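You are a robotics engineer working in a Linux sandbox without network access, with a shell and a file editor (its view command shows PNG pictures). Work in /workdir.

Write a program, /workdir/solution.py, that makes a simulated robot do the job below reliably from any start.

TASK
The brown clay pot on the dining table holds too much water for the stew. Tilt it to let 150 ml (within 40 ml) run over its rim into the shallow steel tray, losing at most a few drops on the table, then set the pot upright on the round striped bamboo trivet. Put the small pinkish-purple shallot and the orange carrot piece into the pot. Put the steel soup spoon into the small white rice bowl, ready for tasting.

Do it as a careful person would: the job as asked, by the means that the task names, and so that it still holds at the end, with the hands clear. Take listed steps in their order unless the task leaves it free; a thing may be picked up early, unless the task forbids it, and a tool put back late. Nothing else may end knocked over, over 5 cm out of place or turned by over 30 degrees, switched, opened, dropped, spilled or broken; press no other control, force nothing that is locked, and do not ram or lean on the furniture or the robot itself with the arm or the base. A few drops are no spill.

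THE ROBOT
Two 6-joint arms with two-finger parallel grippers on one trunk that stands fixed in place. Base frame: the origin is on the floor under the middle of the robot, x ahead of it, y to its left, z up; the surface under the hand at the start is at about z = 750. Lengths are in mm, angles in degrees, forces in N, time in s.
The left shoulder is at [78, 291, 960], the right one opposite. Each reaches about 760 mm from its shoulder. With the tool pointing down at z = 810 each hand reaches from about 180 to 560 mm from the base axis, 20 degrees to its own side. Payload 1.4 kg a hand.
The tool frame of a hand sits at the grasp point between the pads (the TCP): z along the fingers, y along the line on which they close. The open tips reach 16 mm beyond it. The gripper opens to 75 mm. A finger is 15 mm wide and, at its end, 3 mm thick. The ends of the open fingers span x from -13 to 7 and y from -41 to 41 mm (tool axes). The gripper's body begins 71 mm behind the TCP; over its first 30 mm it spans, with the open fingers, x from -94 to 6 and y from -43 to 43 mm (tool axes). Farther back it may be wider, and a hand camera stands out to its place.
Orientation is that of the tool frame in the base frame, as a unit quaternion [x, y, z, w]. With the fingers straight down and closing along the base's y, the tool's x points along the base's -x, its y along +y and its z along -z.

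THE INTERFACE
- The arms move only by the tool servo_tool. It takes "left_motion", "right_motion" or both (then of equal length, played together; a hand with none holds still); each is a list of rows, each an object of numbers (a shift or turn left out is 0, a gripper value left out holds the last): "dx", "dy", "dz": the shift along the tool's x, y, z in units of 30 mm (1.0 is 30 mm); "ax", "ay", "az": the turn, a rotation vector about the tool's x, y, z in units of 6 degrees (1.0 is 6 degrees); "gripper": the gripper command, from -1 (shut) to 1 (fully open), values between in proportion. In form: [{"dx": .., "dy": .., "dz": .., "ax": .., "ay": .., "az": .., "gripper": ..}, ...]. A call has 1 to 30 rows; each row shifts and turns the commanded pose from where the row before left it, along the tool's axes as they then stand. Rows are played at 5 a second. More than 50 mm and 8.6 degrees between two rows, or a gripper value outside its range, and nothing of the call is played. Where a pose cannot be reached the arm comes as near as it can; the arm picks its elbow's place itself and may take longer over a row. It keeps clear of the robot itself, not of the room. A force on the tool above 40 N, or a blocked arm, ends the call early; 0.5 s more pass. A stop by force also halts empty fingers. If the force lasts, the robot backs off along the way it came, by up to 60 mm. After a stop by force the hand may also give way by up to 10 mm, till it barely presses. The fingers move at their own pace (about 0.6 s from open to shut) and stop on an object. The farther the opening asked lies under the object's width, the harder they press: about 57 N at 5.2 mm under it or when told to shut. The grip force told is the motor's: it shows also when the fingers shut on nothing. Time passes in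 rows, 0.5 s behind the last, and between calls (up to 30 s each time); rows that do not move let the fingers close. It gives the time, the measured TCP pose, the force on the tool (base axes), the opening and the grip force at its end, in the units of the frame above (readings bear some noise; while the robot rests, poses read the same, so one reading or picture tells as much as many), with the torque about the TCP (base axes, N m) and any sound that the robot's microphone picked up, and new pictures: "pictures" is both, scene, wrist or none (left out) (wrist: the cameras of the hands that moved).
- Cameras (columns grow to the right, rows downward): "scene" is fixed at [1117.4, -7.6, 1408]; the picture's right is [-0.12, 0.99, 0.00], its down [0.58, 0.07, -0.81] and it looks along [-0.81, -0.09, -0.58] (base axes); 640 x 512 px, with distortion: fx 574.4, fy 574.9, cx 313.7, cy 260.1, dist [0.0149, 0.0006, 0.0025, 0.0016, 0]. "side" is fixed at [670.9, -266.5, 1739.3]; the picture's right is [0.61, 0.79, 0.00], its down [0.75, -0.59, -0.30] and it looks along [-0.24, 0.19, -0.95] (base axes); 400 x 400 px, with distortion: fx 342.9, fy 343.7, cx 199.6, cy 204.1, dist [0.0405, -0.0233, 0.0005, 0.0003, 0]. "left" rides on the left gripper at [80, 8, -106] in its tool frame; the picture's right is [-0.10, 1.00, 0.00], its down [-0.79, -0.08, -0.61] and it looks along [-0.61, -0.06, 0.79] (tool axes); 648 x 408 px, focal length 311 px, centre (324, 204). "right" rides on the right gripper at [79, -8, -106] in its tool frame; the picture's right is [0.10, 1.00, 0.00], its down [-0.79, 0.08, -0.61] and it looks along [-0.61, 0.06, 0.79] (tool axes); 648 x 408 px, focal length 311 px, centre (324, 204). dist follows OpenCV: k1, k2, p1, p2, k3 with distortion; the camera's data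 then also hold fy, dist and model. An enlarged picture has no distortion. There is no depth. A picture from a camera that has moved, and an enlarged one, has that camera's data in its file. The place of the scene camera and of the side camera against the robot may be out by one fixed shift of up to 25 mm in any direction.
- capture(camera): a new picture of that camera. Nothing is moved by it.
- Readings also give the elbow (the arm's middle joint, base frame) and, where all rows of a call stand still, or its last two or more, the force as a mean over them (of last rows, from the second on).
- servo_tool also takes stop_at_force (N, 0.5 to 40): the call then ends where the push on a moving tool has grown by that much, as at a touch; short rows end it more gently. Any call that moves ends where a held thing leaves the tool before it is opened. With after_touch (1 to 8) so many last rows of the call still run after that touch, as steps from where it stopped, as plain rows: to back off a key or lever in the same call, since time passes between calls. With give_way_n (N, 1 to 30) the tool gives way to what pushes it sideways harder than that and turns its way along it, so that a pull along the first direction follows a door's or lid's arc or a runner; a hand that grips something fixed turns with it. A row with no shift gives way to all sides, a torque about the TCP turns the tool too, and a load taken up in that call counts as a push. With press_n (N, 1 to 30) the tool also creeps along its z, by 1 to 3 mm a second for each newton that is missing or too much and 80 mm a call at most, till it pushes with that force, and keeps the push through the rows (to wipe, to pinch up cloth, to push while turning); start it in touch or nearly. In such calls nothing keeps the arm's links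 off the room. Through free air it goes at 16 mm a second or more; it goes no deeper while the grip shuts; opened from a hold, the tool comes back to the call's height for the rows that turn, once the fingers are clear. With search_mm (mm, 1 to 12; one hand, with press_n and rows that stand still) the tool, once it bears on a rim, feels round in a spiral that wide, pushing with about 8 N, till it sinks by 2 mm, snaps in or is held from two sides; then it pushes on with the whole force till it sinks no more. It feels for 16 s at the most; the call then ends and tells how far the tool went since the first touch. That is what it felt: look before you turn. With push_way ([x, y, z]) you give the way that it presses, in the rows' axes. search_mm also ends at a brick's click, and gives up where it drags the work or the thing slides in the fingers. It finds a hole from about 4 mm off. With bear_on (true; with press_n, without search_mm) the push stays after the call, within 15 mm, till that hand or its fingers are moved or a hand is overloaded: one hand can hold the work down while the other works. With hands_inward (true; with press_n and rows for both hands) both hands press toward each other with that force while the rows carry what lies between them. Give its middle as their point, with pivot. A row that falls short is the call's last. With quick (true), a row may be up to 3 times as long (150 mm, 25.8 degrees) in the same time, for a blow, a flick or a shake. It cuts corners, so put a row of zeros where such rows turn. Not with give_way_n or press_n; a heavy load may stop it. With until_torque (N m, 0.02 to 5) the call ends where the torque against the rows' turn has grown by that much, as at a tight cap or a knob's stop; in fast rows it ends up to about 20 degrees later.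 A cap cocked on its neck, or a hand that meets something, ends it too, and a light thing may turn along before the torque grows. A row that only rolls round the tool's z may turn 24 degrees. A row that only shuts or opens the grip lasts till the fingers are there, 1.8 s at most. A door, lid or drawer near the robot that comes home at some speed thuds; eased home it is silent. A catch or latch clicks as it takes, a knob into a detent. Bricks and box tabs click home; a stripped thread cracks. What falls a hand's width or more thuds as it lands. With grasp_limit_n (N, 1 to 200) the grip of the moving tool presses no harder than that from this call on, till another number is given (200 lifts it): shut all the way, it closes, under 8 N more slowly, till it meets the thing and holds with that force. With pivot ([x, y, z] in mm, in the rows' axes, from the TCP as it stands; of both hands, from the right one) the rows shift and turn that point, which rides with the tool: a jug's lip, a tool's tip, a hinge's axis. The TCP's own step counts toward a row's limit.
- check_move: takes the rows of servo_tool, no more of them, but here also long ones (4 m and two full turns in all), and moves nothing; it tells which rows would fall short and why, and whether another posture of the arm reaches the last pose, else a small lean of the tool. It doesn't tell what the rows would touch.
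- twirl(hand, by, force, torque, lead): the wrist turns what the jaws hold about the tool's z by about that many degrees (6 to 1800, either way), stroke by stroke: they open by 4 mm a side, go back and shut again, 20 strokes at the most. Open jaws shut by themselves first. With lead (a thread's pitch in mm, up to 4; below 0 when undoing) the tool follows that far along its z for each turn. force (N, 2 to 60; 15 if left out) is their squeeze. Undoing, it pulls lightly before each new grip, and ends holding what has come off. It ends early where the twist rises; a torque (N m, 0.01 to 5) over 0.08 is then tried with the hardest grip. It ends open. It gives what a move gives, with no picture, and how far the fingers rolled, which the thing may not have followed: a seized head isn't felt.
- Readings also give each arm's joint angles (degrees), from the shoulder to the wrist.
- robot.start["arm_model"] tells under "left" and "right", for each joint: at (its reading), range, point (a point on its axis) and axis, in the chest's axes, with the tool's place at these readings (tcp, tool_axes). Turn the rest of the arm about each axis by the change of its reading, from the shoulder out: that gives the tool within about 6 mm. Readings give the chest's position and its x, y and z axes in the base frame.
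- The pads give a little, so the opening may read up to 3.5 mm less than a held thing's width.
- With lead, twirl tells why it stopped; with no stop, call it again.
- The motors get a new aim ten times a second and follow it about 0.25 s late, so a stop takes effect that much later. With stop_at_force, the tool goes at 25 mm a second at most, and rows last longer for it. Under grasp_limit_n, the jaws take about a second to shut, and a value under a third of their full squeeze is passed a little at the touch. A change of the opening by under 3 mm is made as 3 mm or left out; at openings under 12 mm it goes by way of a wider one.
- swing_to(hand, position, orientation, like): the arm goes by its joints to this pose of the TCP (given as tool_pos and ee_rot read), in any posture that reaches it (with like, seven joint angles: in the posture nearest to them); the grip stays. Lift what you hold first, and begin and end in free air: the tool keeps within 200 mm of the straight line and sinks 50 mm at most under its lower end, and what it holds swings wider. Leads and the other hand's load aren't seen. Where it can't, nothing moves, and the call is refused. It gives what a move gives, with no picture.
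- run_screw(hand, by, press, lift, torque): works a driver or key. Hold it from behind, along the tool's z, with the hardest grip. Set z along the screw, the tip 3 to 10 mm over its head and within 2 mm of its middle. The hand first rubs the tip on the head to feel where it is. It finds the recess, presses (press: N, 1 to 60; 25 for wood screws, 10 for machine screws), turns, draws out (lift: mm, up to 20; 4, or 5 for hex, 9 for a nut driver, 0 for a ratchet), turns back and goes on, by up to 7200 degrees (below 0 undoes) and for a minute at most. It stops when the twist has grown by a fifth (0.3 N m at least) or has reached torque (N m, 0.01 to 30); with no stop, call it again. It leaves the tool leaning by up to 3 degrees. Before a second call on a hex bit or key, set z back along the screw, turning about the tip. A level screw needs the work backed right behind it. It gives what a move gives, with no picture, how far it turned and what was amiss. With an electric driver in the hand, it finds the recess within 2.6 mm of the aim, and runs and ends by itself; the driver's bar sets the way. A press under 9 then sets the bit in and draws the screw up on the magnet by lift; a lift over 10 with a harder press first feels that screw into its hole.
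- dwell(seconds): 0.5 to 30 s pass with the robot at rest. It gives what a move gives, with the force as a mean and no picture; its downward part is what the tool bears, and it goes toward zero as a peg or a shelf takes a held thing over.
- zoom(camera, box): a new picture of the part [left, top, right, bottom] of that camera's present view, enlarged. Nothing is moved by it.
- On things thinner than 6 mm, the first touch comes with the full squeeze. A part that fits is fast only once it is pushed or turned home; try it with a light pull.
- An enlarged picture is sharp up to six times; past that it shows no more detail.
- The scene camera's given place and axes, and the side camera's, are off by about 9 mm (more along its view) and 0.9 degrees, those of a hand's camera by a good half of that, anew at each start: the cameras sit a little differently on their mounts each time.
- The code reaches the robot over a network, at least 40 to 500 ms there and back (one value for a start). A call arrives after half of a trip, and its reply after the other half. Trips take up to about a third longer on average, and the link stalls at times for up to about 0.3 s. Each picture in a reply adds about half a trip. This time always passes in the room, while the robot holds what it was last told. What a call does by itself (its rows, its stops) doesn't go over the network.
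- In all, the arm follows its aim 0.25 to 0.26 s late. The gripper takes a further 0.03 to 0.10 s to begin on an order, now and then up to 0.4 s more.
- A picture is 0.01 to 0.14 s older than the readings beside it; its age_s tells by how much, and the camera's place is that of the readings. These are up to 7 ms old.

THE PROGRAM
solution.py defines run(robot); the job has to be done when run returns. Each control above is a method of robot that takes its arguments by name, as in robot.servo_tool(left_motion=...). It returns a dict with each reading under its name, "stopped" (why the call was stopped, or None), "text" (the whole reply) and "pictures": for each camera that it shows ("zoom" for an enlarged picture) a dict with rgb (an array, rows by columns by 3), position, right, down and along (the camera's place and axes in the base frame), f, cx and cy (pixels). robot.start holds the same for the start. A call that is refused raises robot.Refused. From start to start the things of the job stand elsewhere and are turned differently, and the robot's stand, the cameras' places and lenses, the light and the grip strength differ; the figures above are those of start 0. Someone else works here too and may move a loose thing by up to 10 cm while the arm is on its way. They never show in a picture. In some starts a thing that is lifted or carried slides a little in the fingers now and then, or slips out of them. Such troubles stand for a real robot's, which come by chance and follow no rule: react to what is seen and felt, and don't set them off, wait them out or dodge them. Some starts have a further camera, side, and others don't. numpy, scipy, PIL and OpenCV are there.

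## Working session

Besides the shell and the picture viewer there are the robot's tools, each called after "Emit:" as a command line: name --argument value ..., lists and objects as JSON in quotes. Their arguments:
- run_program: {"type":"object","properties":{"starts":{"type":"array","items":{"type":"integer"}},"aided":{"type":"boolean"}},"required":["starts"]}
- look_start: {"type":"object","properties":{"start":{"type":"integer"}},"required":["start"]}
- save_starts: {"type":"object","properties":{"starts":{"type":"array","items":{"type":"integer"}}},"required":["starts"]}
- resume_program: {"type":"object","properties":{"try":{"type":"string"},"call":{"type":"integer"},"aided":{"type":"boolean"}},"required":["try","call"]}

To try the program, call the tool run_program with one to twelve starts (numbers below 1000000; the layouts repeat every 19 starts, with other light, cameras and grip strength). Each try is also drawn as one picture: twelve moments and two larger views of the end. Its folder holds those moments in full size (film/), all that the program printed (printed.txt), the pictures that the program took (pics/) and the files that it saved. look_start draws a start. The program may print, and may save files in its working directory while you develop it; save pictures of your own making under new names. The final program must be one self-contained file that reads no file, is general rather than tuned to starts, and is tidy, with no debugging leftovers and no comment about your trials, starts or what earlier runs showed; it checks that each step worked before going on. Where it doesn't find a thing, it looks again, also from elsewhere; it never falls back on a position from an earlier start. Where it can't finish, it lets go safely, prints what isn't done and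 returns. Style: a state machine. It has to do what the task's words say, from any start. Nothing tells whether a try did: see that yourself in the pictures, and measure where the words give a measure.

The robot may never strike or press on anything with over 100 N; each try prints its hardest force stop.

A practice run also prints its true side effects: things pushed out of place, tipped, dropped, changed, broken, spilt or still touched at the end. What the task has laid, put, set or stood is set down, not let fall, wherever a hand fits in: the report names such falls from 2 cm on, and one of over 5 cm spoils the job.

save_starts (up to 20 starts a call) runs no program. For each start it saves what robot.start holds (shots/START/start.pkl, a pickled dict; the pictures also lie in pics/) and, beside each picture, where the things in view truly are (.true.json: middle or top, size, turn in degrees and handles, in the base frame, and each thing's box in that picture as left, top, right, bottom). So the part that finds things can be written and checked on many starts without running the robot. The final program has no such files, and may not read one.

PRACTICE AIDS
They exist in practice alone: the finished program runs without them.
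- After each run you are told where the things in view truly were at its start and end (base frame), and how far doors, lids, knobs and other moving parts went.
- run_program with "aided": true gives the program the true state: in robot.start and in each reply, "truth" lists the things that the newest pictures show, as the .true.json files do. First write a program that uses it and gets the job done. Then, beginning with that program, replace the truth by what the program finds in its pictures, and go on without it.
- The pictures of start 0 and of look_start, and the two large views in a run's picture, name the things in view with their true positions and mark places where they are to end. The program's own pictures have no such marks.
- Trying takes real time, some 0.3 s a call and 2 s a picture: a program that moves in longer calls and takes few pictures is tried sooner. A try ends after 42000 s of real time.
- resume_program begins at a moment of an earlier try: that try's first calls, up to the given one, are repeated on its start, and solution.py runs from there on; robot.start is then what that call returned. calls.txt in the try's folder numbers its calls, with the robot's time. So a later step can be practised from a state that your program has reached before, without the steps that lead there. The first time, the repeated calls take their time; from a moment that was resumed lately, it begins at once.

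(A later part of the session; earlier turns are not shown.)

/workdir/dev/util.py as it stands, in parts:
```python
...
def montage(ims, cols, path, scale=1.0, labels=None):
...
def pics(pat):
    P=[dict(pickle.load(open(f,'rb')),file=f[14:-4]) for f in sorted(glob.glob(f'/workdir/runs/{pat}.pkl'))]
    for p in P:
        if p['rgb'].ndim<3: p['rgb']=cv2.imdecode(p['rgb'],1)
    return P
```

Emit:
run_program --starts '[0,1,2,3,5,7,8,11]' --aided true

```text
start 0: the program ran to its end; ended at 167 s after 112 calls; force stops 0; side effects: spilled 7 ml or g; something was spilt; picture: runs/007_start0/film.png
truly, at the start (base frame, mm): clay pot middle [539.0, -16.0, 780.0], turned 78.0 degrees; steel tray middle [429.0, -312.0, 759.0], turned -64.0 degrees; bamboo trivet middle [340.0, 140.0, 754.0], turned 1.0 degrees; shallot middle [566.0, 220.0, 778.0], turned 79.0 degrees; carrot piece middle [570.0, 179.0, 775.0], turned 90.0 degrees; soup spoon middle [368.0, -60.0, 754.0], turned -45.0 degrees; rice bowl middle [570.0, 190.0, 782.0], turned 90.0 degrees; yellow mango middle [370.0, 400.0, 778.0], turned 160.0 degrees
truly, at the end (base frame, mm): clay pot middle [337.0, 142.0, 788.0], turned 107.0 degrees; steel tray middle [429.0, -312.0, 759.0], turned -64.0 degrees; bamboo trivet middle [340.0, 140.0, 754.0], turned 1.0 degrees; shallot middle [566.0, 220.0, 778.0], turned 79.0 degrees; carrot piece middle [570.0, 179.0, 775.0], turned 90.0 degrees; soup spoon middle [368.0, -60.0, 754.0], turned -45.0 degrees; rice bowl middle [570.0, 190.0, 782.0], turned 90.0 degrees; yellow mango middle [370.0, 400.0, 778.0], turned 160.0 degrees; yellow mango middle [360.0, 680.0, 778.0], turned 100.0 degrees; knotted fruit bag middle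 [493.0, 670.0, 790.0], turned 89.0 degrees; dinner plate middle [530.0, 470.0, 760.0], turned 90.0 degrees
About 137 ml have been poured.
Trouble: the food is not in the bowl.
Trouble: the food is not in the bowl.
Trouble: the food is not in the bowl.
Trouble: the food is not in the bowl.
Trouble: the food is not in the bowl.
Trouble: the food is not in the bowl.
Trouble: the food is not in the bowl.
Not done: put the shallot into the pot; put the carrot piece into the pot; put the spoon into the rice bowl.

start 1: the program ran to its end; ended at 117 s after 90 calls; force stops 0; side effects: clay pot is still touched; picture: runs/007_start1/film.png
truly, at the start (base frame, mm): clay pot middle [505.0, 77.0, 780.0], turned -2.0 degrees; steel tray middle [562.0, -172.0, 759.0], turned 24.0 degrees; bamboo trivet middle [302.0, 298.0, 754.0], turned 112.0 degrees; shallot middle [516.0, 320.0, 778.0], turned 79.0 degrees; carrot piece middle [520.0, 279.0, 775.0], turned 90.0 degrees; soup spoon middle [302.0, 60.0, 754.0], turned -37.0 degrees; rice bowl middle [520.0, 290.0, 782.0], turned 90.0 degrees; yellow mango middle [320.0, 500.0, 778.0], turned 160.0 degrees; dinner plate middle [480.0, 570.0, 760.0], turned 90.0 degrees
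truly, at the end (base frame, mm): clay pot middle [275.0, -469.0, 955.0], turned -53.0 degrees; steel tray middle [572.0, -222.0, 759.0], turned 24.0 degrees; bamboo trivet middle [302.0, 298.0, 754.0], turned 112.0 degrees; shallot middle [516.0, 320.0, 778.0], turned 79.0 degrees; carrot piece middle [520.0, 279.0, 775.0], turned 90.0 degrees; soup spoon middle [302.0, 60.0, 754.0], turned -37.0 degrees; rice bowl middle [520.0, 290.0, 782.0], turned 90.0 degrees; yellow mango middle [320.0, 500.0, 778.0], turned 160.0 degrees; dinner plate middle [480.0, 570.0, 760.0], turned 90.0 degrees; yellow mango middle [310.0, 780.0, 778.0], turned 100.0 degrees; knotted fruit bag middle [443.0, 770.0, 790.0], turned 89.0 degrees
Trouble: the pot is not in the fingers.
Trouble: the pot is not in the fingers.
Trouble: the pot is not in the fingers.
Trouble: the pot is not in the fingers.
Trouble: the pot is not in the fingers.
Trouble: the pot is not in the fingers.
Trouble: the pot is not in the fingers.
Trouble: the right hand did not get where it was sent.
Not done: pour 150 ml into the tray; stand the pot on the trivet; put the shallot into the pot; put the carrot piece into the pot; put the spoon into the rice bowl.

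start 2: the program ran to its end; ended at 146 s after 138 calls; force stops 0; side effects: spilled 96 ml or g; clay pot is still touched; something was spilt; picture: runs/007_start2/film.png
truly, at the start (base frame, mm): clay pot middle [520.0, 40.0, 780.0], turned 90.0 degrees; steel tray middle [463.0, -247.0, 759.0], turned 63.0 degrees; bamboo trivet middle [373.0, 265.0, 754.0], turned 161.0 degrees; shallot middle [566.0, 270.0, 778.0], turned 79.0 degrees; carrot piece middle [570.0, 229.0, 775.0], turned 90.0 degrees; soup spoon middle [375.0, 78.0, 754.0], turned 134.0 degrees; rice bowl middle [570.0, 240.0, 782.0], turned 90.0 degrees; yellow mango middle [370.0, 450.0, 778.0], turned 160.0 degrees; dinner plate middle [530.0, 520.0, 760.0], turned 90.0 degrees
truly, at the end (base frame, mm): clay pot middle [187.0, -547.0, 969.0], turned -47.0 degrees; steel tray middle [463.0, -247.0, 759.0], turned 63.0 degrees; bamboo trivet middle [373.0, 265.0, 754.0], turned 161.0 degrees; shallot middle [566.0, 270.0, 778.0], turned 79.0 degrees; carrot piece middle [570.0, 229.0, 775.0], turned 90.0 degrees; soup spoon middle [375.0, 78.0, 754.0], turned 134.0 degrees; rice bowl middle [570.0, 240.0, 782.0], turned 90.0 degrees; yellow mango middle [370.0, 450.0, 778.0], turned 160.0 degrees; dinner plate middle [530.0, 520.0, 760.0], turned 90.0 degrees; knotted fruit bag middle [493.0, 720.0, 790.0], turned 89.0 degrees
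Trouble: the pot is not in the fingers.
Trouble: the pot is not in the fingers.
Trouble: the pot is not in the fingers.
Trouble: the pot is not in the fingers.
Trouble: the pot is not in the fingers.
Trouble: the pot is not in the fingers.
Trouble: the pot is not in the fingers.
Not done: pour 150 ml into the tray; stand the pot on the trivet; put the shallot into the pot; put the carrot piece into the pot; put the spoon into the rice bowl.

start 3: the program ran to its end; ended at 199 s after 172 calls; force stops 0; side effects: clay pot is still touched; picture: runs/007_start3/film.png
truly, at the start (base frame, mm): clay pot middle [529.0, 37.0, 780.0], turned 92.0 degrees; steel tray middle [473.0, -237.0, 759.0], turned 21.0 degrees; bamboo trivet middle [332.0, 292.0, 754.0], turned -86.0 degrees; shallot middle [566.0, 270.0, 778.0], turned 79.0 degrees; carrot piece middle [570.0, 229.0, 775.0], turned 90.0 degrees; soup spoon middle [394.0, 11.0, 754.0], turned 106.0 degrees; rice bowl middle [570.0, 240.0, 782.0], turned 90.0 degrees; yellow mango middle [370.0, 450.0, 778.0], turned 160.0 degrees; dinner plate middle [530.0, 520.0, 760.0], turned 90.0 degrees
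truly, at the end (base frame, mm): clay pot middle [185.0, -558.0, 974.0], turned -50.0 degrees; steel tray middle [473.0, -237.0, 759.0], turned 21.0 degrees; bamboo trivet middle [332.0, 292.0, 754.0], turned -86.0 degrees; shallot middle [566.0, 270.0, 778.0], turned 79.0 degrees; carrot piece middle [570.0, 229.0, 775.0], turned 90.0 degrees; soup spoon middle [394.0, 11.0, 754.0], turned 106.0 degrees; rice bowl middle [570.0, 240.0, 782.0], turned 90.0 degrees; yellow mango middle [370.0, 450.0, 778.0], turned 160.0 degrees; dinner plate middle [530.0, 520.0, 760.0], turned 90.0 degrees; knotted fruit bag middle [493.0, 720.0, 790.0], turned 89.0 degrees
Trouble: the pot is not in the fingers.
Trouble: the pot is not in the fingers.
Trouble: the pot is not in the fingers.
Trouble: the pot is not in the fingers.
Trouble: the pot is not in the fingers.
Trouble: the pot is not in the fingers.
Trouble: the pot is not in the fingers.
Not done: pour 150 ml into the tray; stand the pot on the trivet; put the shallot into the pot; put the carrot piece into the pot; put the spoon into the rice bowl.

start 5: the program ran to its end; ended at 63 s after 82 calls; force stops 0; side effects: none; picture: runs/007_start5/film.png
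truly, at the start (base frame, mm): clay pot middle [444.0, -9.0, 780.0], turned -158.0 degrees; steel tray middle [422.0, -286.0, 759.0], turned 86.0 degrees; bamboo trivet middle [267.0, 223.0, 754.0], turned -9.0 degrees; shallot middle [466.0, 220.0, 778.0], turned 79.0 degrees; carrot piece middle [470.0, 179.0, 775.0], turned 90.0 degrees; soup spoon middle [232.0, -125.0, 754.0], turned -39.0 degrees; rice bowl middle [470.0, 190.0, 782.0], turned 90.0 degrees; yellow mango middle [270.0, 400.0, 778.0], turned 160.0 degrees; dinner plate middle [430.0, 470.0, 760.0], turned 90.0 degrees
truly, at the end (base frame, mm): clay pot middle [444.0, -10.0, 780.0], turned -158.0 degrees; steel tray middle [422.0, -286.0, 759.0], turned 86.0 degrees; bamboo trivet middle [267.0, 223.0, 754.0], turned -9.0 degrees; shallot middle [466.0, 220.0, 778.0], turned 79.0 degrees; carrot piece middle [470.0, 179.0, 775.0], turned 90.0 degrees; soup spoon middle [232.0, -125.0, 754.0], turned -39.0 degrees; rice bowl middle [470.0, 190.0, 782.0], turned 90.0 degrees; yellow mango middle [270.0, 400.0, 778.0], turned 160.0 degrees; yellow mango middle [260.0, 680.0, 778.0], turned 100.0 degrees; knotted fruit bag middle [393.0, 670.0, 790.0], turned 89.0 degrees; dinner plate middle [430.0, 470.0, 760.0], turned 90.0 degrees; baby food flask middle [507.0, 790.0, 882.0], turned 90.0 degrees
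Trouble: the pot is not in the fingers.
Trouble: the pot is not where it was.
Trouble: the pot is not where it was.
Trouble: the pot is not where it was.
Trouble: the pot is not where it was.
Trouble: the pot is not where it was.
Trouble: the pot is not where it was.
Not done: pour 150 ml into the tray; stand the pot on the trivet; put the shallot into the pot; put the carrot piece into the pot; put the spoon into the rice bowl.

start 7: the program ran to its end; ended at 207 s after 189 calls; force stops 0; side effects: spilled 118 ml or g; clay pot is still touched; something was spilt; picture: runs/007_start7/film.png
truly, at the start (base frame, mm): clay pot middle [550.0, -11.0, 780.0], turned -15.0 degrees; steel tray middle [591.0, -260.0, 759.0], turned -90.0 degrees; bamboo trivet middle [393.0, 204.0, 754.0], turned 175.0 degrees; shallot middle [566.0, 220.0, 778.0], turned 79.0 degrees; carrot piece middle [570.0, 179.0, 775.0], turned 90.0 degrees; soup spoon middle [385.0, -187.0, 754.0], turned -145.0 degrees; rice bowl middle [570.0, 190.0, 782.0], turned 90.0 degrees; yellow mango middle [370.0, 400.0, 778.0], turned 160.0 degrees
truly, at the end (base frame, mm): clay pot middle [282.0, -455.0, 977.0], turned -52.0 degrees; steel tray middle [591.0, -260.0, 759.0], turned -90.0 degrees; bamboo trivet middle [393.0, 204.0, 754.0], turned 175.0 degrees; shallot middle [566.0, 220.0, 778.0], turned 79.0 degrees; carrot piece middle [570.0, 179.0, 775.0], turned 90.0 degrees; soup spoon middle [385.0, -187.0, 754.0], turned -145.0 degrees; rice bowl middle [570.0, 190.0, 782.0], turned 90.0 degrees; yellow mango middle [370.0, 400.0, 778.0], turned 160.0 degrees; yellow mango middle [360.0, 680.0, 778.0], turned 100.0 degrees; knotted fruit bag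 middle [493.0, 670.0, 790.0], turned 89.0 degrees; dinner plate middle [530.0, 470.0, 760.0], turned 90.0 degrees
Trouble: the pot is not in the fingers.
Trouble: the pot is not in the fingers.
Trouble: the pot is not in the fingers.
Trouble: the pot is not in the fingers.
Trouble: the pot is not in the fingers.
Trouble: the pot is not in the fingers.
Trouble: the pot is not in the fingers.
Not done: pour 150 ml into the tray; stand the pot on the trivet; put the shallot into the pot; put the carrot piece into the pot; put the spoon into the rice bowl.

start 8: the program ran to its end; ended at 130 s after 105 calls; force stops 0; side effects: clay pot is still touched; picture: runs/007_start8/film.png
truly, at the start (base frame, mm): clay pot middle [375.0, 22.0, 780.0], turned -176.0 degrees; steel tray middle [424.0, -281.0, 759.0], turned -78.0 degrees; bamboo trivet middle [282.0, 208.0, 754.0], turned -83.0 degrees; shallot middle [466.0, 220.0, 778.0], turned 79.0 degrees; carrot piece middle [470.0, 179.0, 775.0], turned 90.0 degrees; soup spoon middle [251.0, -197.0, 754.0], turned 91.0 degrees; rice bowl middle [470.0, 190.0, 782.0], turned 90.0 degrees; yellow mango middle [270.0, 400.0, 778.0], turned 160.0 degrees; dinner plate middle [430.0, 470.0, 760.0], turned 90.0 degrees
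truly, at the end (base frame, mm): clay pot middle [274.0, -471.0, 956.0], turned 128.0 degrees; steel tray middle [424.0, -281.0, 759.0], turned -78.0 degrees; bamboo trivet middle [282.0, 208.0, 754.0], turned -83.0 degrees; shallot middle [466.0, 220.0, 778.0], turned 79.0 degrees; carrot piece middle [470.0, 179.0, 775.0], turned 90.0 degrees; soup spoon middle [251.0, -197.0, 754.0], turned 91.0 degrees; rice bowl middle [470.0, 190.0, 782.0], turned 90.0 degrees; yellow mango middle [270.0, 400.0, 778.0], turned 160.0 degrees; dinner plate middle [430.0, 470.0, 760.0], turned 90.0 degrees; knotted fruit bag middle [393.0, 670.0, 790.0], turned 89.0 degrees
Trouble: the pot is not in the fingers.
Trouble: the pot is not in the fingers.
Trouble: the pot is not in the fingers.
Trouble: the pot is not in the fingers.
Trouble: the pot is not in the fingers.
Trouble: the pot is not in the fingers.
Trouble: the pot is not in the fingers.
Trouble: the right hand did not get where it was sent.
Not done: pour 150 ml into the tray; stand the pot on the trivet.

start 11: the program ran to its end; ended at 106 s after 92 calls; force stops 0; side effects: clay pot is still touched; picture: runs/007_start11/film.png
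truly, at the start (base frame, mm): clay pot middle [562.0, -10.0, 780.0], turned -83.0 degrees; steel tray middle [495.0, -311.0, 759.0], turned -21.0 degrees; bamboo trivet middle [375.0, 226.0, 754.0], turned -1.0 degrees; shallot middle [566.0, 220.0, 778.0], turned 79.0 degrees; carrot piece middle [570.0, 179.0, 775.0], turned 90.0 degrees; soup spoon middle [361.0, 41.0, 754.0], turned -6.0 degrees; rice bowl middle [570.0, 190.0, 782.0], turned 90.0 degrees; yellow mango middle [370.0, 400.0, 778.0], turned 160.0 degrees
truly, at the end (base frame, mm): clay pot middle [188.0, -543.0, 952.0], turned 131.0 degrees; steel tray middle [495.0, -312.0, 759.0], turned -21.0 degrees; bamboo trivet middle [375.0, 226.0, 754.0], turned -1.0 degrees; shallot middle [566.0, 220.0, 778.0], turned 79.0 degrees; carrot piece middle [570.0, 179.0, 775.0], turned 90.0 degrees; soup spoon middle [361.0, 41.0, 754.0], turned -6.0 degrees; rice bowl middle [570.0, 190.0, 782.0], turned 90.0 degrees; yellow mango middle [370.0, 400.0, 778.0], turned 160.0 degrees; yellow mango middle [360.0, 680.0, 778.0], turned 100.0 degrees; knotted fruit bag middle [493.0, 670.0, 790.0], turned 89.0 degrees; dinner plate middle [530.0, 470.0, 760.0], turned 90.0 degrees
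Trouble: the pot is not in the fingers.
Trouble: the pot is not in the fingers.
Trouble: the pot is not in the fingers.
Trouble: the pot is not in the fingers.
Trouble: the pot is not in the fingers.
Trouble: the pot is not in the fingers.
Trouble: the pot is not in the fingers.
Trouble: the right hand did not get where it was sent.
Not done: pour 150 ml into the tray; stand the pot on the trivet; put the shallot into the pot; put the carrot piece into the pot; put the spoon into the rice bowl.
```

```bash
cd /workdir/dev; for s in 1 2 5; do echo == $s; grep -v truth ../runs/007_start$s/log.txt | sed -n '10,42p' | cut -c1-190; done
```

```text
== 1
7.8 #10 zoomed scene tray [ 549.1 -163.2  767.9] 23.82 0.82 0.97
7.8 #12 zoomed scene trivet [292.6 302.1 760.2] 0.00 0.69 0.88
7.8 #14 zoomed scene rice bowl [505.  299.8 810.6] 0.00 0.78 1.00
7.8 #16 zoomed scene spoon [283.   71.6 751.1] -36.76 0.71 1.00
7.8 #16 STATE take_pot
7.8 #18 zoomed scene pot [491.6  85.7 810.3] 0.00 0.77 1.00
7.8 #18 pot plan -0.35
23.8 #19    . right [441.2  17.9 867.1] F [-1.  -3.1  0.5] w 34.50 0.10 
23.8 #19 moved right 26 short [ 0.1 -0.1  0.4  0.3  0.2 -0.3] miss [-2.3 -2.1 -1.5] q [ 45.  37.  84.  33. 115.  43.]
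23.8 #20 look pot [500.9  88.9 818. ] 0.91 0.43
23.8 #20 align right [-2.8  1.1  8. ] 2.10
23.8 #21 room scene [-3.3  1.4  1.2] 0.06 1.00
23.8 #21 water [502.79 481.76]
27.6 #22    . right [494.5  16.7 802.8] F [-0.3  0.8  0.5] w 34.50 0.10 
27.6 #22 moved right 9 short [ 0.1 -0.1  0.2 -0.3  0.1  0.2] miss [-0.3  0.4 -0. ] q [ 41.  51.  77.  24. 116.  37.]
27.6 #23 at rim [ 1.2 -4.2  0.4] 0.42
29.5 #24    . right [493.2  10.3 797.2] F [-1.   1.6 -0.9] w 34.50 0.20 
29.5 #24 moved right 2 short [-0.  -0.5 -0.3 -0.  -0.1  0.3] miss [2.2 2.6 5.9] q [ 41.  50.  78.  24. 116.  37.]
31.4 #25    . right [494.   15.3 798.7] F [ 0.3  1.2 -0.2] w 3.00 58.30 
31.4 #25 width 3.00
31.4 #25 STATE recover
32.6 #26    . right [494.5  11.3 798.5] F [ 0.5  0.5 -1.8] w 34.00 0.00 
34.7 #27    . right [447.1  12.4 867.1] F [ 3.6  1.9 -1.1] w 34.00 0.00 
34.7 #27 moved right 6 short [ 0.2 -0.3  0.3 -0.5 -0.  -0.3] miss [-0.6  1.7  1.4] q [ 45.  38.  84.  33. 117.  41.]
34.7 #27 STATE take_pot
34.7 #29 zoomed scene pot [494.6  83.1 810.2] 0.00 0.75 1.00
34.7 #29 pot plan -1.36
37.6 #30    . right [460.   19.2 882.2] F [-0.9  0.7 -0.7] w 34.00 0.00 
37.6 #30 moved right 3 short [-0.1  0.6 -0.7  0.7 -0.1  0.2] miss [-0.6 -0.8 -1.9] q [ 41.  49.  56.  57. 106.  41.]
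37.6 #31 look pot [497.5  79.6 811.1] 0.94 0.66
37.6 #31 align right [-0.4 -0.7  1.1] 0.40
37.6 #32 room scene [-3.8  5.8  0.5] 0.13 0.97
37.6 #32 water [487.15 483.93]
== 2
7.0 #10 zoomed scene tray [ 469.8 -255.4  765.5] 64.15 0.72 0.93
7.0 #12 zoomed scene trivet [373.9 256.7 754.5] -0.00 0.72 0.82
7.0 #14 zoomed scene rice bowl [571.3 234.8 812.4] -0.00 0.81 0.89
7.0 #16 zoomed scene spoon [383.4  76.  764.8] 134.80 0.77 0.93
7.0 #16 STATE take_pot
7.0 #18 zoomed scene pot [524.   34.4 809.9] -0.00 0.76 1.00
7.0 #18 pot plan 0.01
17.4 #19    . right [453.8 -17.  865.3] F [-5.1 -2.7  0.1] w 34.20 0.00 
17.4 #19 moved right 28 short [-0.1 -0.1  0.1  0.1  0.1 -0.1] miss [ 0.3 -1.2  0.3] q [ 29.  40.  79.  44.  59. -59.]
17.4 #20 look pot [518.1  46.2 821.3] 0.97 0.45
17.4 #20 align right [ 0.2 -3.2 11.3] 2.70
17.4 #21 room scene [-1.2 -8.2 -0.7] 0.03 1.00
17.4 #21 water [499.50 471.48]
20.4 #22    . right [443.5  39.7 802.4] F [-4.4 -3.4  0.9] w 34.20 0.00 
20.4 #22 moved right 9 short [-0.  -0.2 -0.1  0.1  0.3 -0.1] miss [ 1.4 -0.1  2. ] q [ 35.  49.  80.  29.  58. -52.]
20.4 #23 at rim [-0.6  2.4  0.3] 0.56
21.6 #24    . right [447.5  43.2 808.6] F [-2.1 -0.9  1.6] w 34.20 0.00 
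21.6 #24 moved right 2 short [ 0.2 -0.   0.8 -0.4  0.2  0.1] miss [-3.3 -1.2 -3.9] q [ 35.  49.  79.  30.  58. -52.]
23.2 #25    . right [448.4  42.1 808.3] F [-3.4 -2.4  2.7] w 3.20 55.90 
23.2 #25 width 3.20
26.1 #26    . right [450.5  42.7 815.4] F [  5.9   3.2 -11.7] w 2.90 55.80 
26.1 #26 moved right 11 short [-0.  -0.9 -0.2  1.3 -0.3  0.3] miss [-2.3 -0.6  7.4] q [ 35.  47.  81.  28.  60. -52.]
26.1 #26 width 2.90
26.1 #26 STATE recover
27.1 #27    . right [480.2  67.3 871.6] F [ 7.   2.3 -2.4] w 33.90 0.10 
29.0 #28    . right [467.4   9.4 930.5] F [ 5.4  2.7 -0.5] w 33.90 0.00 
29.0 #28 moved right 6 short [-0.   0.2 -0.9  0.4 -0.   0.1] miss [2.3 1.  3.3] q [ 30.  30.  85.  32.  57. -59.]
29.0 #28 STATE survey
35.5 #29    . right [ 238.  -515.1  999.1] F [ 0.2  1.9 -2. ] w 33.90 0.00 
35.5 #29 moved right 29 short [-0.2 -0.3  0.1 -0.2 -0.  -0.2] miss [-0.7 -0.6  0.9] q [-52.   1.  99.  69.  87.  -1.]
35.5 #31 zoomed scene pot [526.9  47.5 809.8] 0.00 0.77 1.00
35.5 #33 zoomed side pot [514.7  42.2 810.4] 0.00 0.50 0.94
35.5 #35 zoomed scene pot [527.1  48.  810.4] -0.00 0.77 0.99
== 5
6.8 #10 zoomed scene tray [ 430.8 -280.   769.6] 85.13 0.83 0.97
6.8 #12 zoomed scene trivet [283.  226.6 758.7] -0.00 0.64 0.97
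6.8 #14 zoomed scene rice bowl [482.6 196.3 811.2] 0.00 0.74 0.93
6.8 #16 zoomed scene spoon [ 243.1 -117.6  761.3] -40.08 0.64 0.96
6.8 #16 STATE take_pot
6.8 #18 zoomed scene pot [455.1  -2.7 810. ] -0.00 0.72 1.00
6.8 #18 pot plan 0.26
14.7 #19    . right [448.6 -84.7 873.3] F [-4.3 -4.1  0.6] w 33.60 0.00 
14.7 #19 moved right 20 short [ 0.2 -0.1 -0.4  0.3 -0.1 -0.1] miss [0.3 1.9 2.6] q [29. 33. 87. 41. 93.  8.]
14.7 #20 look pot [443.4 -14.5 806.1] 0.95 0.52
14.7 #20 align right [ 1.   3.1 -3.9] 2.60
14.7 #21 room scene [18.6 -2.2 14.1] 1.78 0.53
14.7 #21 water [512.01 451.81]
17.2 #22    . right [465.3 -79.8 795.8] F [-3.7 -1.5  1.5] w 33.60 0.10 
17.2 #22 moved right 8 short [-0.1  0.1 -0.3  0.4 -0.   0.1] miss [ 0.1 -0.9  0.1] q [30. 44. 86. 32. 95.  7.]
17.2 #23 at rim [-0.9  1.  -0.3] 0.64
18.9 #24    . right [467.1 -76.4 796.2] F [-3.3 -2.9  1.4] w 3.00 60.80 
18.9 #24 width 3.00
18.9 #24 STATE recover
19.9 #25    . right [468.5 -77.8 796.6] F [0.9 0.1 0.1] w 33.90 0.00 
21.8 #26    . right [438.8 -92.1 871.3] F [-2.2 -1.  -2.4] w 33.90 0.00 
21.8 #26 moved right 6 short [ 0.2 -0.4 -0.3 -0.2  0.2  0.3] miss [2.1 2.7 5. ] q [30. 32. 88. 43. 94.  7.]
21.8 #26 STATE take_pot
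21.8 #28 zoomed scene pot [299.2 181.3 828.5] -0.00 0.32 0.65
21.8 #28 pot plan 0.25
24.5 #29    . right [326.4  99.2 887. ] F [ -5.8 -10.2  -1.8] w 33.90 0.10 
24.5 #29 moved right 8 short [-0.2  0.4  0.1 -0.1 -0.1 -0.5] miss [ 1.4 -1.3 -3.1] q [58. 43. 67. 53. 98. 17.]
24.5 #30 look pot [256.8 208.4 779.1] 0.58 0.18
24.5 #32 zoomed scene pot [436.8  -1.2 810.4] 0.00 0.71 1.00
27.3 #33    . right [435.6 -85.7 876.5] F [-1.7 -0.8 -0.9] w 33.90 0.10 
27.3 #33 moved right 8 short [ 0.   0.2 -0.1  0.1 -0.1  0.2] miss [-0.4  0.3 -0.7] q [31. 31. 88. 43. 95.  8.]
27.3 #34 look pot [441.2  -8.9 810.8] 0.94 0.67
27.3 #34 align right [0.1 0.1 0.8] 0.10
```

```bash
cd /workdir/dev; grep -v '   \. ' ../runs/007_start0/log.txt | head -130 | cut -c1-170
```

```text
0.0 #0 variant 0 0.60 0.20
0.0 #0 STATE survey
4.2 #1 moved right 16 short [ 0.   0.1  0.1 -0.1  0.   0.3] miss [ 0.5 -0.1 -0.6] q [-50.  -0. 100.  70.  90.  -0.]
7.5 #2 moved left 12 short [ 0.1  0.2 -0.3  0.2  0.1  0.2] miss [0.8 0.1 0.5] q [-50.  -0. 100.  70.  90.  -0.]
7.5 #3       truth [[clay pot [539.00 -16.00 780.00] 78.00 0]]
7.5 #4       truth [[clay pot [539.00 -16.00 780.00] 78.00 0]]
7.5 #4 zoomed scene pot [529.   -7.5 818.9] -0.00 0.81 1.00
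7.5 #5       truth [[clay pot [539.00 -16.00 780.00] 78.00 0]]
7.5 #6       truth [[clay pot [539.00 -16.00 780.00] 78.00 0]]
7.5 #6 zoomed side pot [524.8 -14.9 812.3] 0.00 0.49 0.96
7.5 #7       truth [[clay pot [539.00 -16.00 780.00] 78.00 0]]
7.5 #8       truth [[clay pot [539.00 -16.00 780.00] 78.00 0]]
7.5 #8 zoomed scene pot [528.9  -7.5 809.9] -0.00 0.81 1.00
7.5 #9       truth [[clay pot [539.00 -16.00 780.00] 78.00 0]]
7.5 #10       truth [[clay pot [539.00 -16.00 780.00] 78.00 0]]
7.5 #10 zoomed scene tray [ 418.4 -306.2  763.8] 115.81 0.77 0.92
7.5 #11       truth [[clay pot [539.00 -16.00 780.00] 78.00 0]]
7.5 #12       truth [[clay pot [539.00 -16.00 780.00] 78.00 0]]
7.5 #12 zoomed scene trivet [327.6 146.8 753.6] 0.00 0.51 0.89
7.5 #13       truth [[clay pot [539.00 -16.00 780.00] 78.00 0]]
7.5 #14       truth [[clay pot [539.00 -16.00 780.00] 78.00 0]]
7.5 #14 zoomed scene rice bowl [556.6 199.2 810.8] 0.00 0.71 0.93
7.5 #15       truth [[clay pot [539.00 -16.00 780.00] 78.00 0]]
7.5 #16       truth [[clay pot [539.00 -16.00 780.00] 78.00 0]]
7.5 #16 zoomed scene spoon [352.7 -53.1 753.7] -43.58 0.69 0.76
7.5 #16 STATE take_pot
7.5 #17       truth [[clay pot [539.00 -16.00 780.00] 78.00 0]]
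7.5 #18       truth [[clay pot [539.00 -16.00 780.00] 78.00 0]]
7.5 #18 zoomed scene pot [528.9  -7.5 809.9] 0.00 0.81 1.00
7.5 #18 pot plan 0.26
24.7 #19 moved right 24 short [-0.   0.1  0.1  0.3  0.  -0.1] miss [-0.9 -1.2 -1.1] q [ 34.  42.  70.  52.  77. -39.]
24.7 #20       truth [[clay pot [539.00 -16.00 780.00] 78.00 0]]
24.7 #20 look pot [540.4  -0.7 821.8] 0.87 0.48
24.7 #20 align right [-4.  -1.2 11.8] 2.00
24.7 #21       truth [[clay pot [539.00 -16.00 780.00] 78.00 0]]
24.7 #21 room scene [-8.   4.8 -0.2] 0.09 1.00
24.7 #21 water [485.07 485.55]
28.9 #22 moved right 9 short [-0.   0.1 -0.4 -0.3 -0.2 -0.2] miss [2.4 2.4 1.4] q [ 37.  51.  73.  37.  79. -36.]
28.9 #23       truth [[clay pot [539.00 -16.00 780.00] 78.00 0]]
28.9 #23 at rim [ 4.   3.4 -1.7] 0.58
31.2 #24 moved right 3 short [-0.  -0.1  0.4 -0.2 -0.1 -0.1] miss [-0.7 -0.7 -0.7] q [ 37.  52.  70.  38.  79. -36.]
33.2 #25 width 3.80
36.3 #26 moved right 11 short [ 0.2 -1.  -0.2  1.3  0.   0.4] miss [-3.1  0.6  8.3] q [ 38.  51.  71.  37.  82. -38.]
36.3 #26 width 4.20
36.3 #27       truth [[clay pot [541.00 -15.00 781.00] 78.00 1]]
36.3 #27 hold [ -4.6 -71.1 -10. ] [2.8 0.7 0. ] 0.52
36.3 #28       truth [[clay pot [541.00 -14.00 781.00] 78.00 1]]
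36.3 #28 room scene [-3.8 -0.4 -5.1] 0.75 0.89
36.3 #28 align right [-0.4  0.2  5.1] 1.10
36.3 #28 watch [542.8 -10.8 811.4] 0.80 [488.23 500.79]
39.8 #29 moved right 6 short [-0.  -0.9 -0.1  1.   0.   0.2] miss [-1.  -0.8  8. ] q [ 38.  49.  69.  40.  82. -38.]
39.8 #29 width 4.20
39.8 #29 STATE carry_to_tray
39.8 #30       truth [[clay pot [542.00 -13.00 804.00] 78.00 0]]
39.8 #31       truth [[clay pot [542.00 -13.00 804.00] 78.00 0]]
39.8 #31 zoomed scene tray [ 431.7 -310.1  765.6] 116.08 0.79 0.94
39.8 #31 direction 290.00 -6.08 -0.05
39.8 #31 carry [0 -55.01] -0.27
45.0 #32 moved right 15 short [-0.  -0.1  0.3 -0.4  0.4  0.3] miss [ 0.7 -0.8 -0.1] q [ 26.  13. 124.  19.  96.   2.]
45.0 #32 width 4.20
45.0 #33       truth [[clay pot [401.00 -234.00 815.00] 24.00 1]]
45.0 #33 hold [ -4.3 -71.  -10.2] [0.  0.5 0. ] 0.51
45.0 #34       truth [[clay pot [401.00 -234.00 815.00] 24.00 1]]
45.0 #34 room scene [1.  5.9 3.7] 1.22 0.82
45.0 #34 align right [ 1.   1.3 -3.7] 3.90
45.0 #34 watch [ 402.3 -236.1  846. ] 1.00 [478.18 507.29]
45.0 #35       truth [[clay pot [401.00 -234.00 815.00] 24.00 1]]
45.0 #36       truth [[clay pot [401.00 -234.00 815.00] 24.00 1]]
45.0 #36 confirm tray [-4.2 -4.8 -2.6] 0.96
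45.0 #36 STATE pour
45.0 #36 tilts 19.40 27.87
51.2 #37 moved right 12 short [ 0.   0.4 -0.1 -0.  -0.2  0.2] miss [-0.6  0.8 -1.7] q [ 14.  12. 125.  20.  78.  -5.]
51.2 #37 width 4.20
51.2 #38       truth [[clay pot [404.00 -249.00 806.00] 25.00 15]]
51.2 #38 hold [ -3.1 -69.5 -12.1] [0.8 0.3 0. ] 0.45
51.2 #39       truth [[clay pot [404.00 -249.00 806.00] 25.00 15]]
51.2 #39 room scene [-9.5 -5.4 -9.8] 14.80 0.65
51.2 #39 align right [ 0.3 -0.9  9.8] 26.50
51.2 #39 watch [ 404.7 -258.8  829.5] 15.24 [494.79 488.49]
55.0 #40 moved right 8 short [ 0.  -0.2 -0.2  0.3 -0.2 -0. ] miss [0.  0.6 1.5] q [ 11.  12. 123.  22.  73.  -7.]
55.0 #40 width 4.20
64.1 #42 moved right 36 short [-0.1  0.2 -0.6  0.4 -0.2  0.1] miss [2.  0.4 1.6] q [  6.  13. 121.  26.  65. -10.]
64.1 #42 width 3.80
64.1 #43       truth [[clay pot [407.00 -256.00 817.00] 25.00 25]]
64.1 #43 hold [ -5.3 -71.6  -8.8] [-0.9 -0.9 -0. ] 0.46
64.1 #44       truth [[clay pot [407.00 -256.00 817.00] 25.00 25]]
64.1 #44 room scene [-6.4 -2.4 -2.8] 25.24 0.65
64.1 #44 align right [-1.1  0.   2.8] 5.00
64.1 #44 watch [ 411.7 -270.2  832.9] 25.08 [409.33 395.84]
69.5 #45 moved right 16 short [-0.1 -0.1  0.1  0.1 -0.2  0.1] miss [-0.9  0.3  0.4] q [  4.  13. 119.  30.  62. -12.]
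69.5 #45 width 3.80
69.5 #46       truth [[clay pot [407.00 -257.00 825.00] 26.00 28]]
69.5 #46 hold [ -5.8 -72.2  -8. ] [-0.3 -0.2 -0. ] 0.51
69.5 #47       truth [[clay pot [408.00 -257.00 825.00] 26.00 28]]
69.5 #47 room scene [16.3  7.6 15.2] 27.61 0.66
69.5 #47 align right [  0.3   0.4 -15.2] 85.20
69.5 #47 watch [ 413.7 -272.5  839.5] 27.29 [343.77 341.43]
73.5 #48 expected 139.44
76.2 #49 moved right 9 short [ 0.1  0.1  0.   0.1 -0.1 -0.4] miss [-0.9  0.3 -0.9] q [ 10.  11. 122.  25.  71.  -8.]
76.2 #49 width 3.80
82.5 #51 moved right 15 short [ 0.3  0.1 -0.  -0.1  0.9 -0. ] miss [ 0.7 -1.1 -0.1] q [ 25.  11. 125.  20.  94.  -1.]
82.5 #51 width 3.80
82.5 #51 STATE check_pour
82.5 #52       truth [[clay pot [397.00 -238.00 822.00] 26.00 2]]
82.5 #52 hold [ -4.3 -71.3 -10.1] [0.1 0.8 0. ] 0.50
82.5 #53       truth [[clay pot [397.00 -238.00 822.00] 26.00 2]]
82.5 #53 room scene [-1.5 -0.   9.7] 1.68 0.83
82.5 #53 align right [ 0.6  1.  -9.7] 7.90
82.5 #53 watch [ 397.2 -240.5  852.1] 1.50 [333.32 364.14]
82.5 #53 STATE stand_pot
82.5 #54       truth [[clay pot [397.00 -238.00 822.00] 26.00 2]]
82.5 #55       truth [[clay pot [397.00 -238.00 822.00] 26.00 2]]
82.5 #55 zoomed scene trivet [333.5 137.4 753.3] 0.00 0.52 0.88
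82.5 #56       truth [[clay pot [397.00 -238.00 822.00] 26.00 2]]
82.5 #57       truth [[clay pot [397.00 -238.00 822.00] 26.00 2]]
82.5 #57 zoomed scene rice bowl [562.5 189.7 810.7] -0.00 0.71 0.93
82.5 #57 stand 0.08
82.5 #57 carry [0 80.20] 0.01
91.4 #58 moved right 20 short [-0.   0.3 -0.1  0.1 -0.  -0.1] miss [ 0.  -0.6 -2.1] q [ 66.  40.  84.  34.  81. -38.]
91.4 #58 width 3.80
91.4 #59       truth [[clay pot [336.00 138.00 809.00] 106.00 1]]
91.4 #59 hold [ -3.2 -71.2 -11.5] [-0.1  0.3  0. ] 0.50
91.4 #60       truth [[clay pot [336.00 138.00 809.00] 106.00 1]]
91.4 #60 room scene [-2.8 -0.6 -7.5] 0.34 0.92
91.4 #60 align right [-0.4 -0.3  7.5] 6.30
91.4 #60 watch [334.  134.8 840. ] 0.43 [332.77 352.52]
91.4 #61       truth [[clay pot [336.00 138.00 809.00] 106.00 1]]
91.4 #62       truth [[clay pot [336.00 138.00 809.00] 106.00 1]]
91.4 #62 confirm trivet [ 2.9 -0.7 -3.8] 0.80
97.8 #63 moved right 15 short [-0.2 -0.   0.5 -0.8  0.4 -0.3] miss [ 2.8 -0.7 -1.4] q [ 65.  42.  86.  30.  81. -38.]
```

View /workdir/runs/007_start0/film.png

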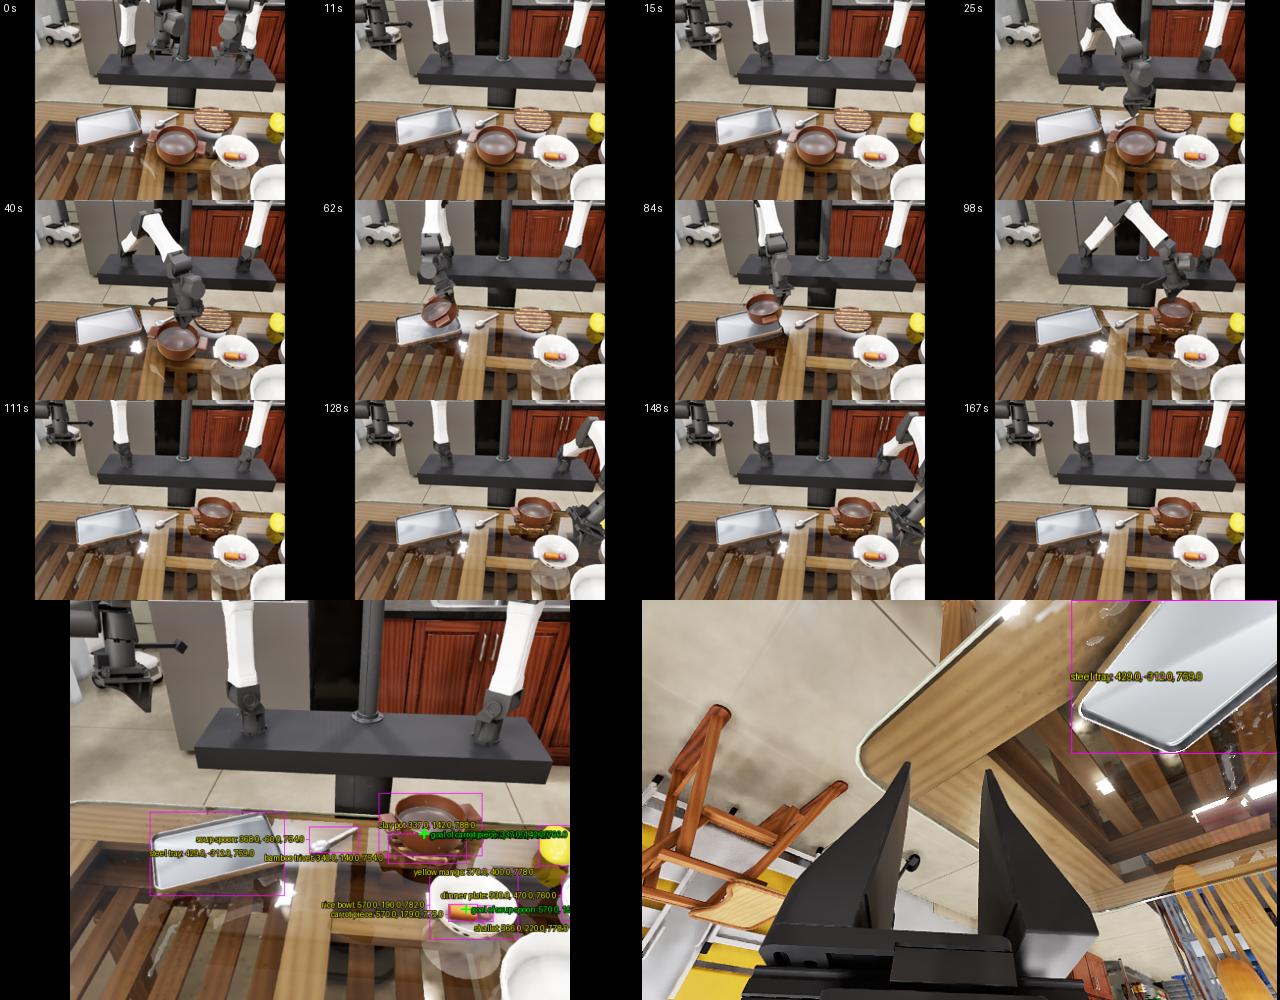

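```bash
cd /workdir/dev; grep -v -e '   \. ' -e truth ../runs/007_start0/log.txt | sed -n '92,125p' | cut -c1-170; python3 - <<'E'
from lib import *
P=[p for p in pics('007_start0/p0[3-5]*') if p['file'][-10:].strip('/').split('_')[0][-2:] in '33 34 35 36 38 39 43 44 46 47 52 53'.split() or any(f'p0{n}' in p['file'] for n in (33,34,38,39,43,44,46,47,52,53,59,60))]
P=[p for p in P if any(f'p0{n}' in p['file'] for n in (33,34,38,39,43,44,46,47,52,53,59,60))]
montage([cv2.resize(p['rgb'],(480,int(480*p['rgb'].shape[0]/p['rgb'].shape[1]))) for p in P[0::2]]+[cv2.resize(p['rgb'],(480,480)) for p in P[1::2]],3,'../view/a.png',labels=[p['file'][-12:] for p in P[0::2]+P[1::2]])
E
```

```text
101.4 #66 align right [ 0.7 -0.7 -1.3] 1.00
101.4 #66 water after 143.68
101.4 #68 confirm trivet [ 4.  -0.7 -1.5] 0.64
101.4 #68 off centre 2.14
101.4 #68 STATE take_food
101.4 #70 zoomed scene rice bowl [566.  188.7 811. ] 0.00 0.74 0.92
111.3 #71 moved right 29 short [ 0.   0.9 -0.6 -0.  -0.3 -0.1] miss [ 2.4 -1.9 -1.2] q [-52.  -4. 102.  68.  90.  -6.]
111.3 #71 food grip -0.12
115.9 #72 moved left 18 short [ 0.  -0.1  0.3 -0.1  0.1 -0.1] miss [-0.5  0.4 -0.6] q [12. 50. 59. 56. 88. -8.]
115.9 #73 look rice bowl [570.9 187.8 812.9] 0.99 0.64
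115.9 #73 align left [-0.4 -1.3 -0.1] 0.40
115.9 #73 foods {'shallot': array([566.7, 214. , 776.8]), 'carrot piece': array([570.6, 174.7, 775.5])}
115.9 #73 food grip -0.55
119.9 #74 moved left 12 short [-0.1 -0.  -0.3  0.4 -0.3 -0.3] miss [ 0.1 -0.1  1.9] q [ -0.  52.  59.  62.  62. -76.]
119.9 #75 look rice bowl [570.  189.2 812.9] 0.91 0.50
119.9 #75 align left [-0.1  0.4 -0.1] 0.40
119.9 #75 foods {'carrot piece': array([569.8, 169.9, 775.5])}
119.9 #75 STATE seek_food
119.9 #75 STATE recover
119.9 #75 STATE take_food
119.9 #77 zoomed scene rice bowl [565.8 188.7 810.8] 0.00 0.74 0.91
119.9 #77 food grip -0.06
124.0 #78 moved left 5 short [-0.1  0.5 -0.2  0.4 -0.   0.2] miss [-1.4  0.5 -3.1] q [ 10.  54.  50.  65.  80. -49.]
124.0 #79 look rice bowl [569.9 187.8 813.5] 1.00 0.64
124.0 #79 align left [-0.  -0.3  0.5] 0.30
124.0 #79 foods {'shallot': array([567. , 214.6, 776.8]), 'carrot piece': array([570.1, 173.9, 775.5])}
124.0 #79 food grip -0.46
126.7 #80 moved left 6 short [-0.1  0.  -0.9  0.3 -0.1 -0.3] miss [3.  0.3 3.8] q [ -0.  56.  52.  69.  61. -82.]
126.7 #81 look rice bowl [569.4 189.7 813.1] 0.84 0.50
126.7 #81 align left [-0.1  0.3  0.1] 0.20
126.7 #81 foods {'carrot piece': array([569.4, 168.5, 775.5])}
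126.7 #81 STATE seek_food
126.7 #81 STATE recover
126.7 #81 STATE take_food
```

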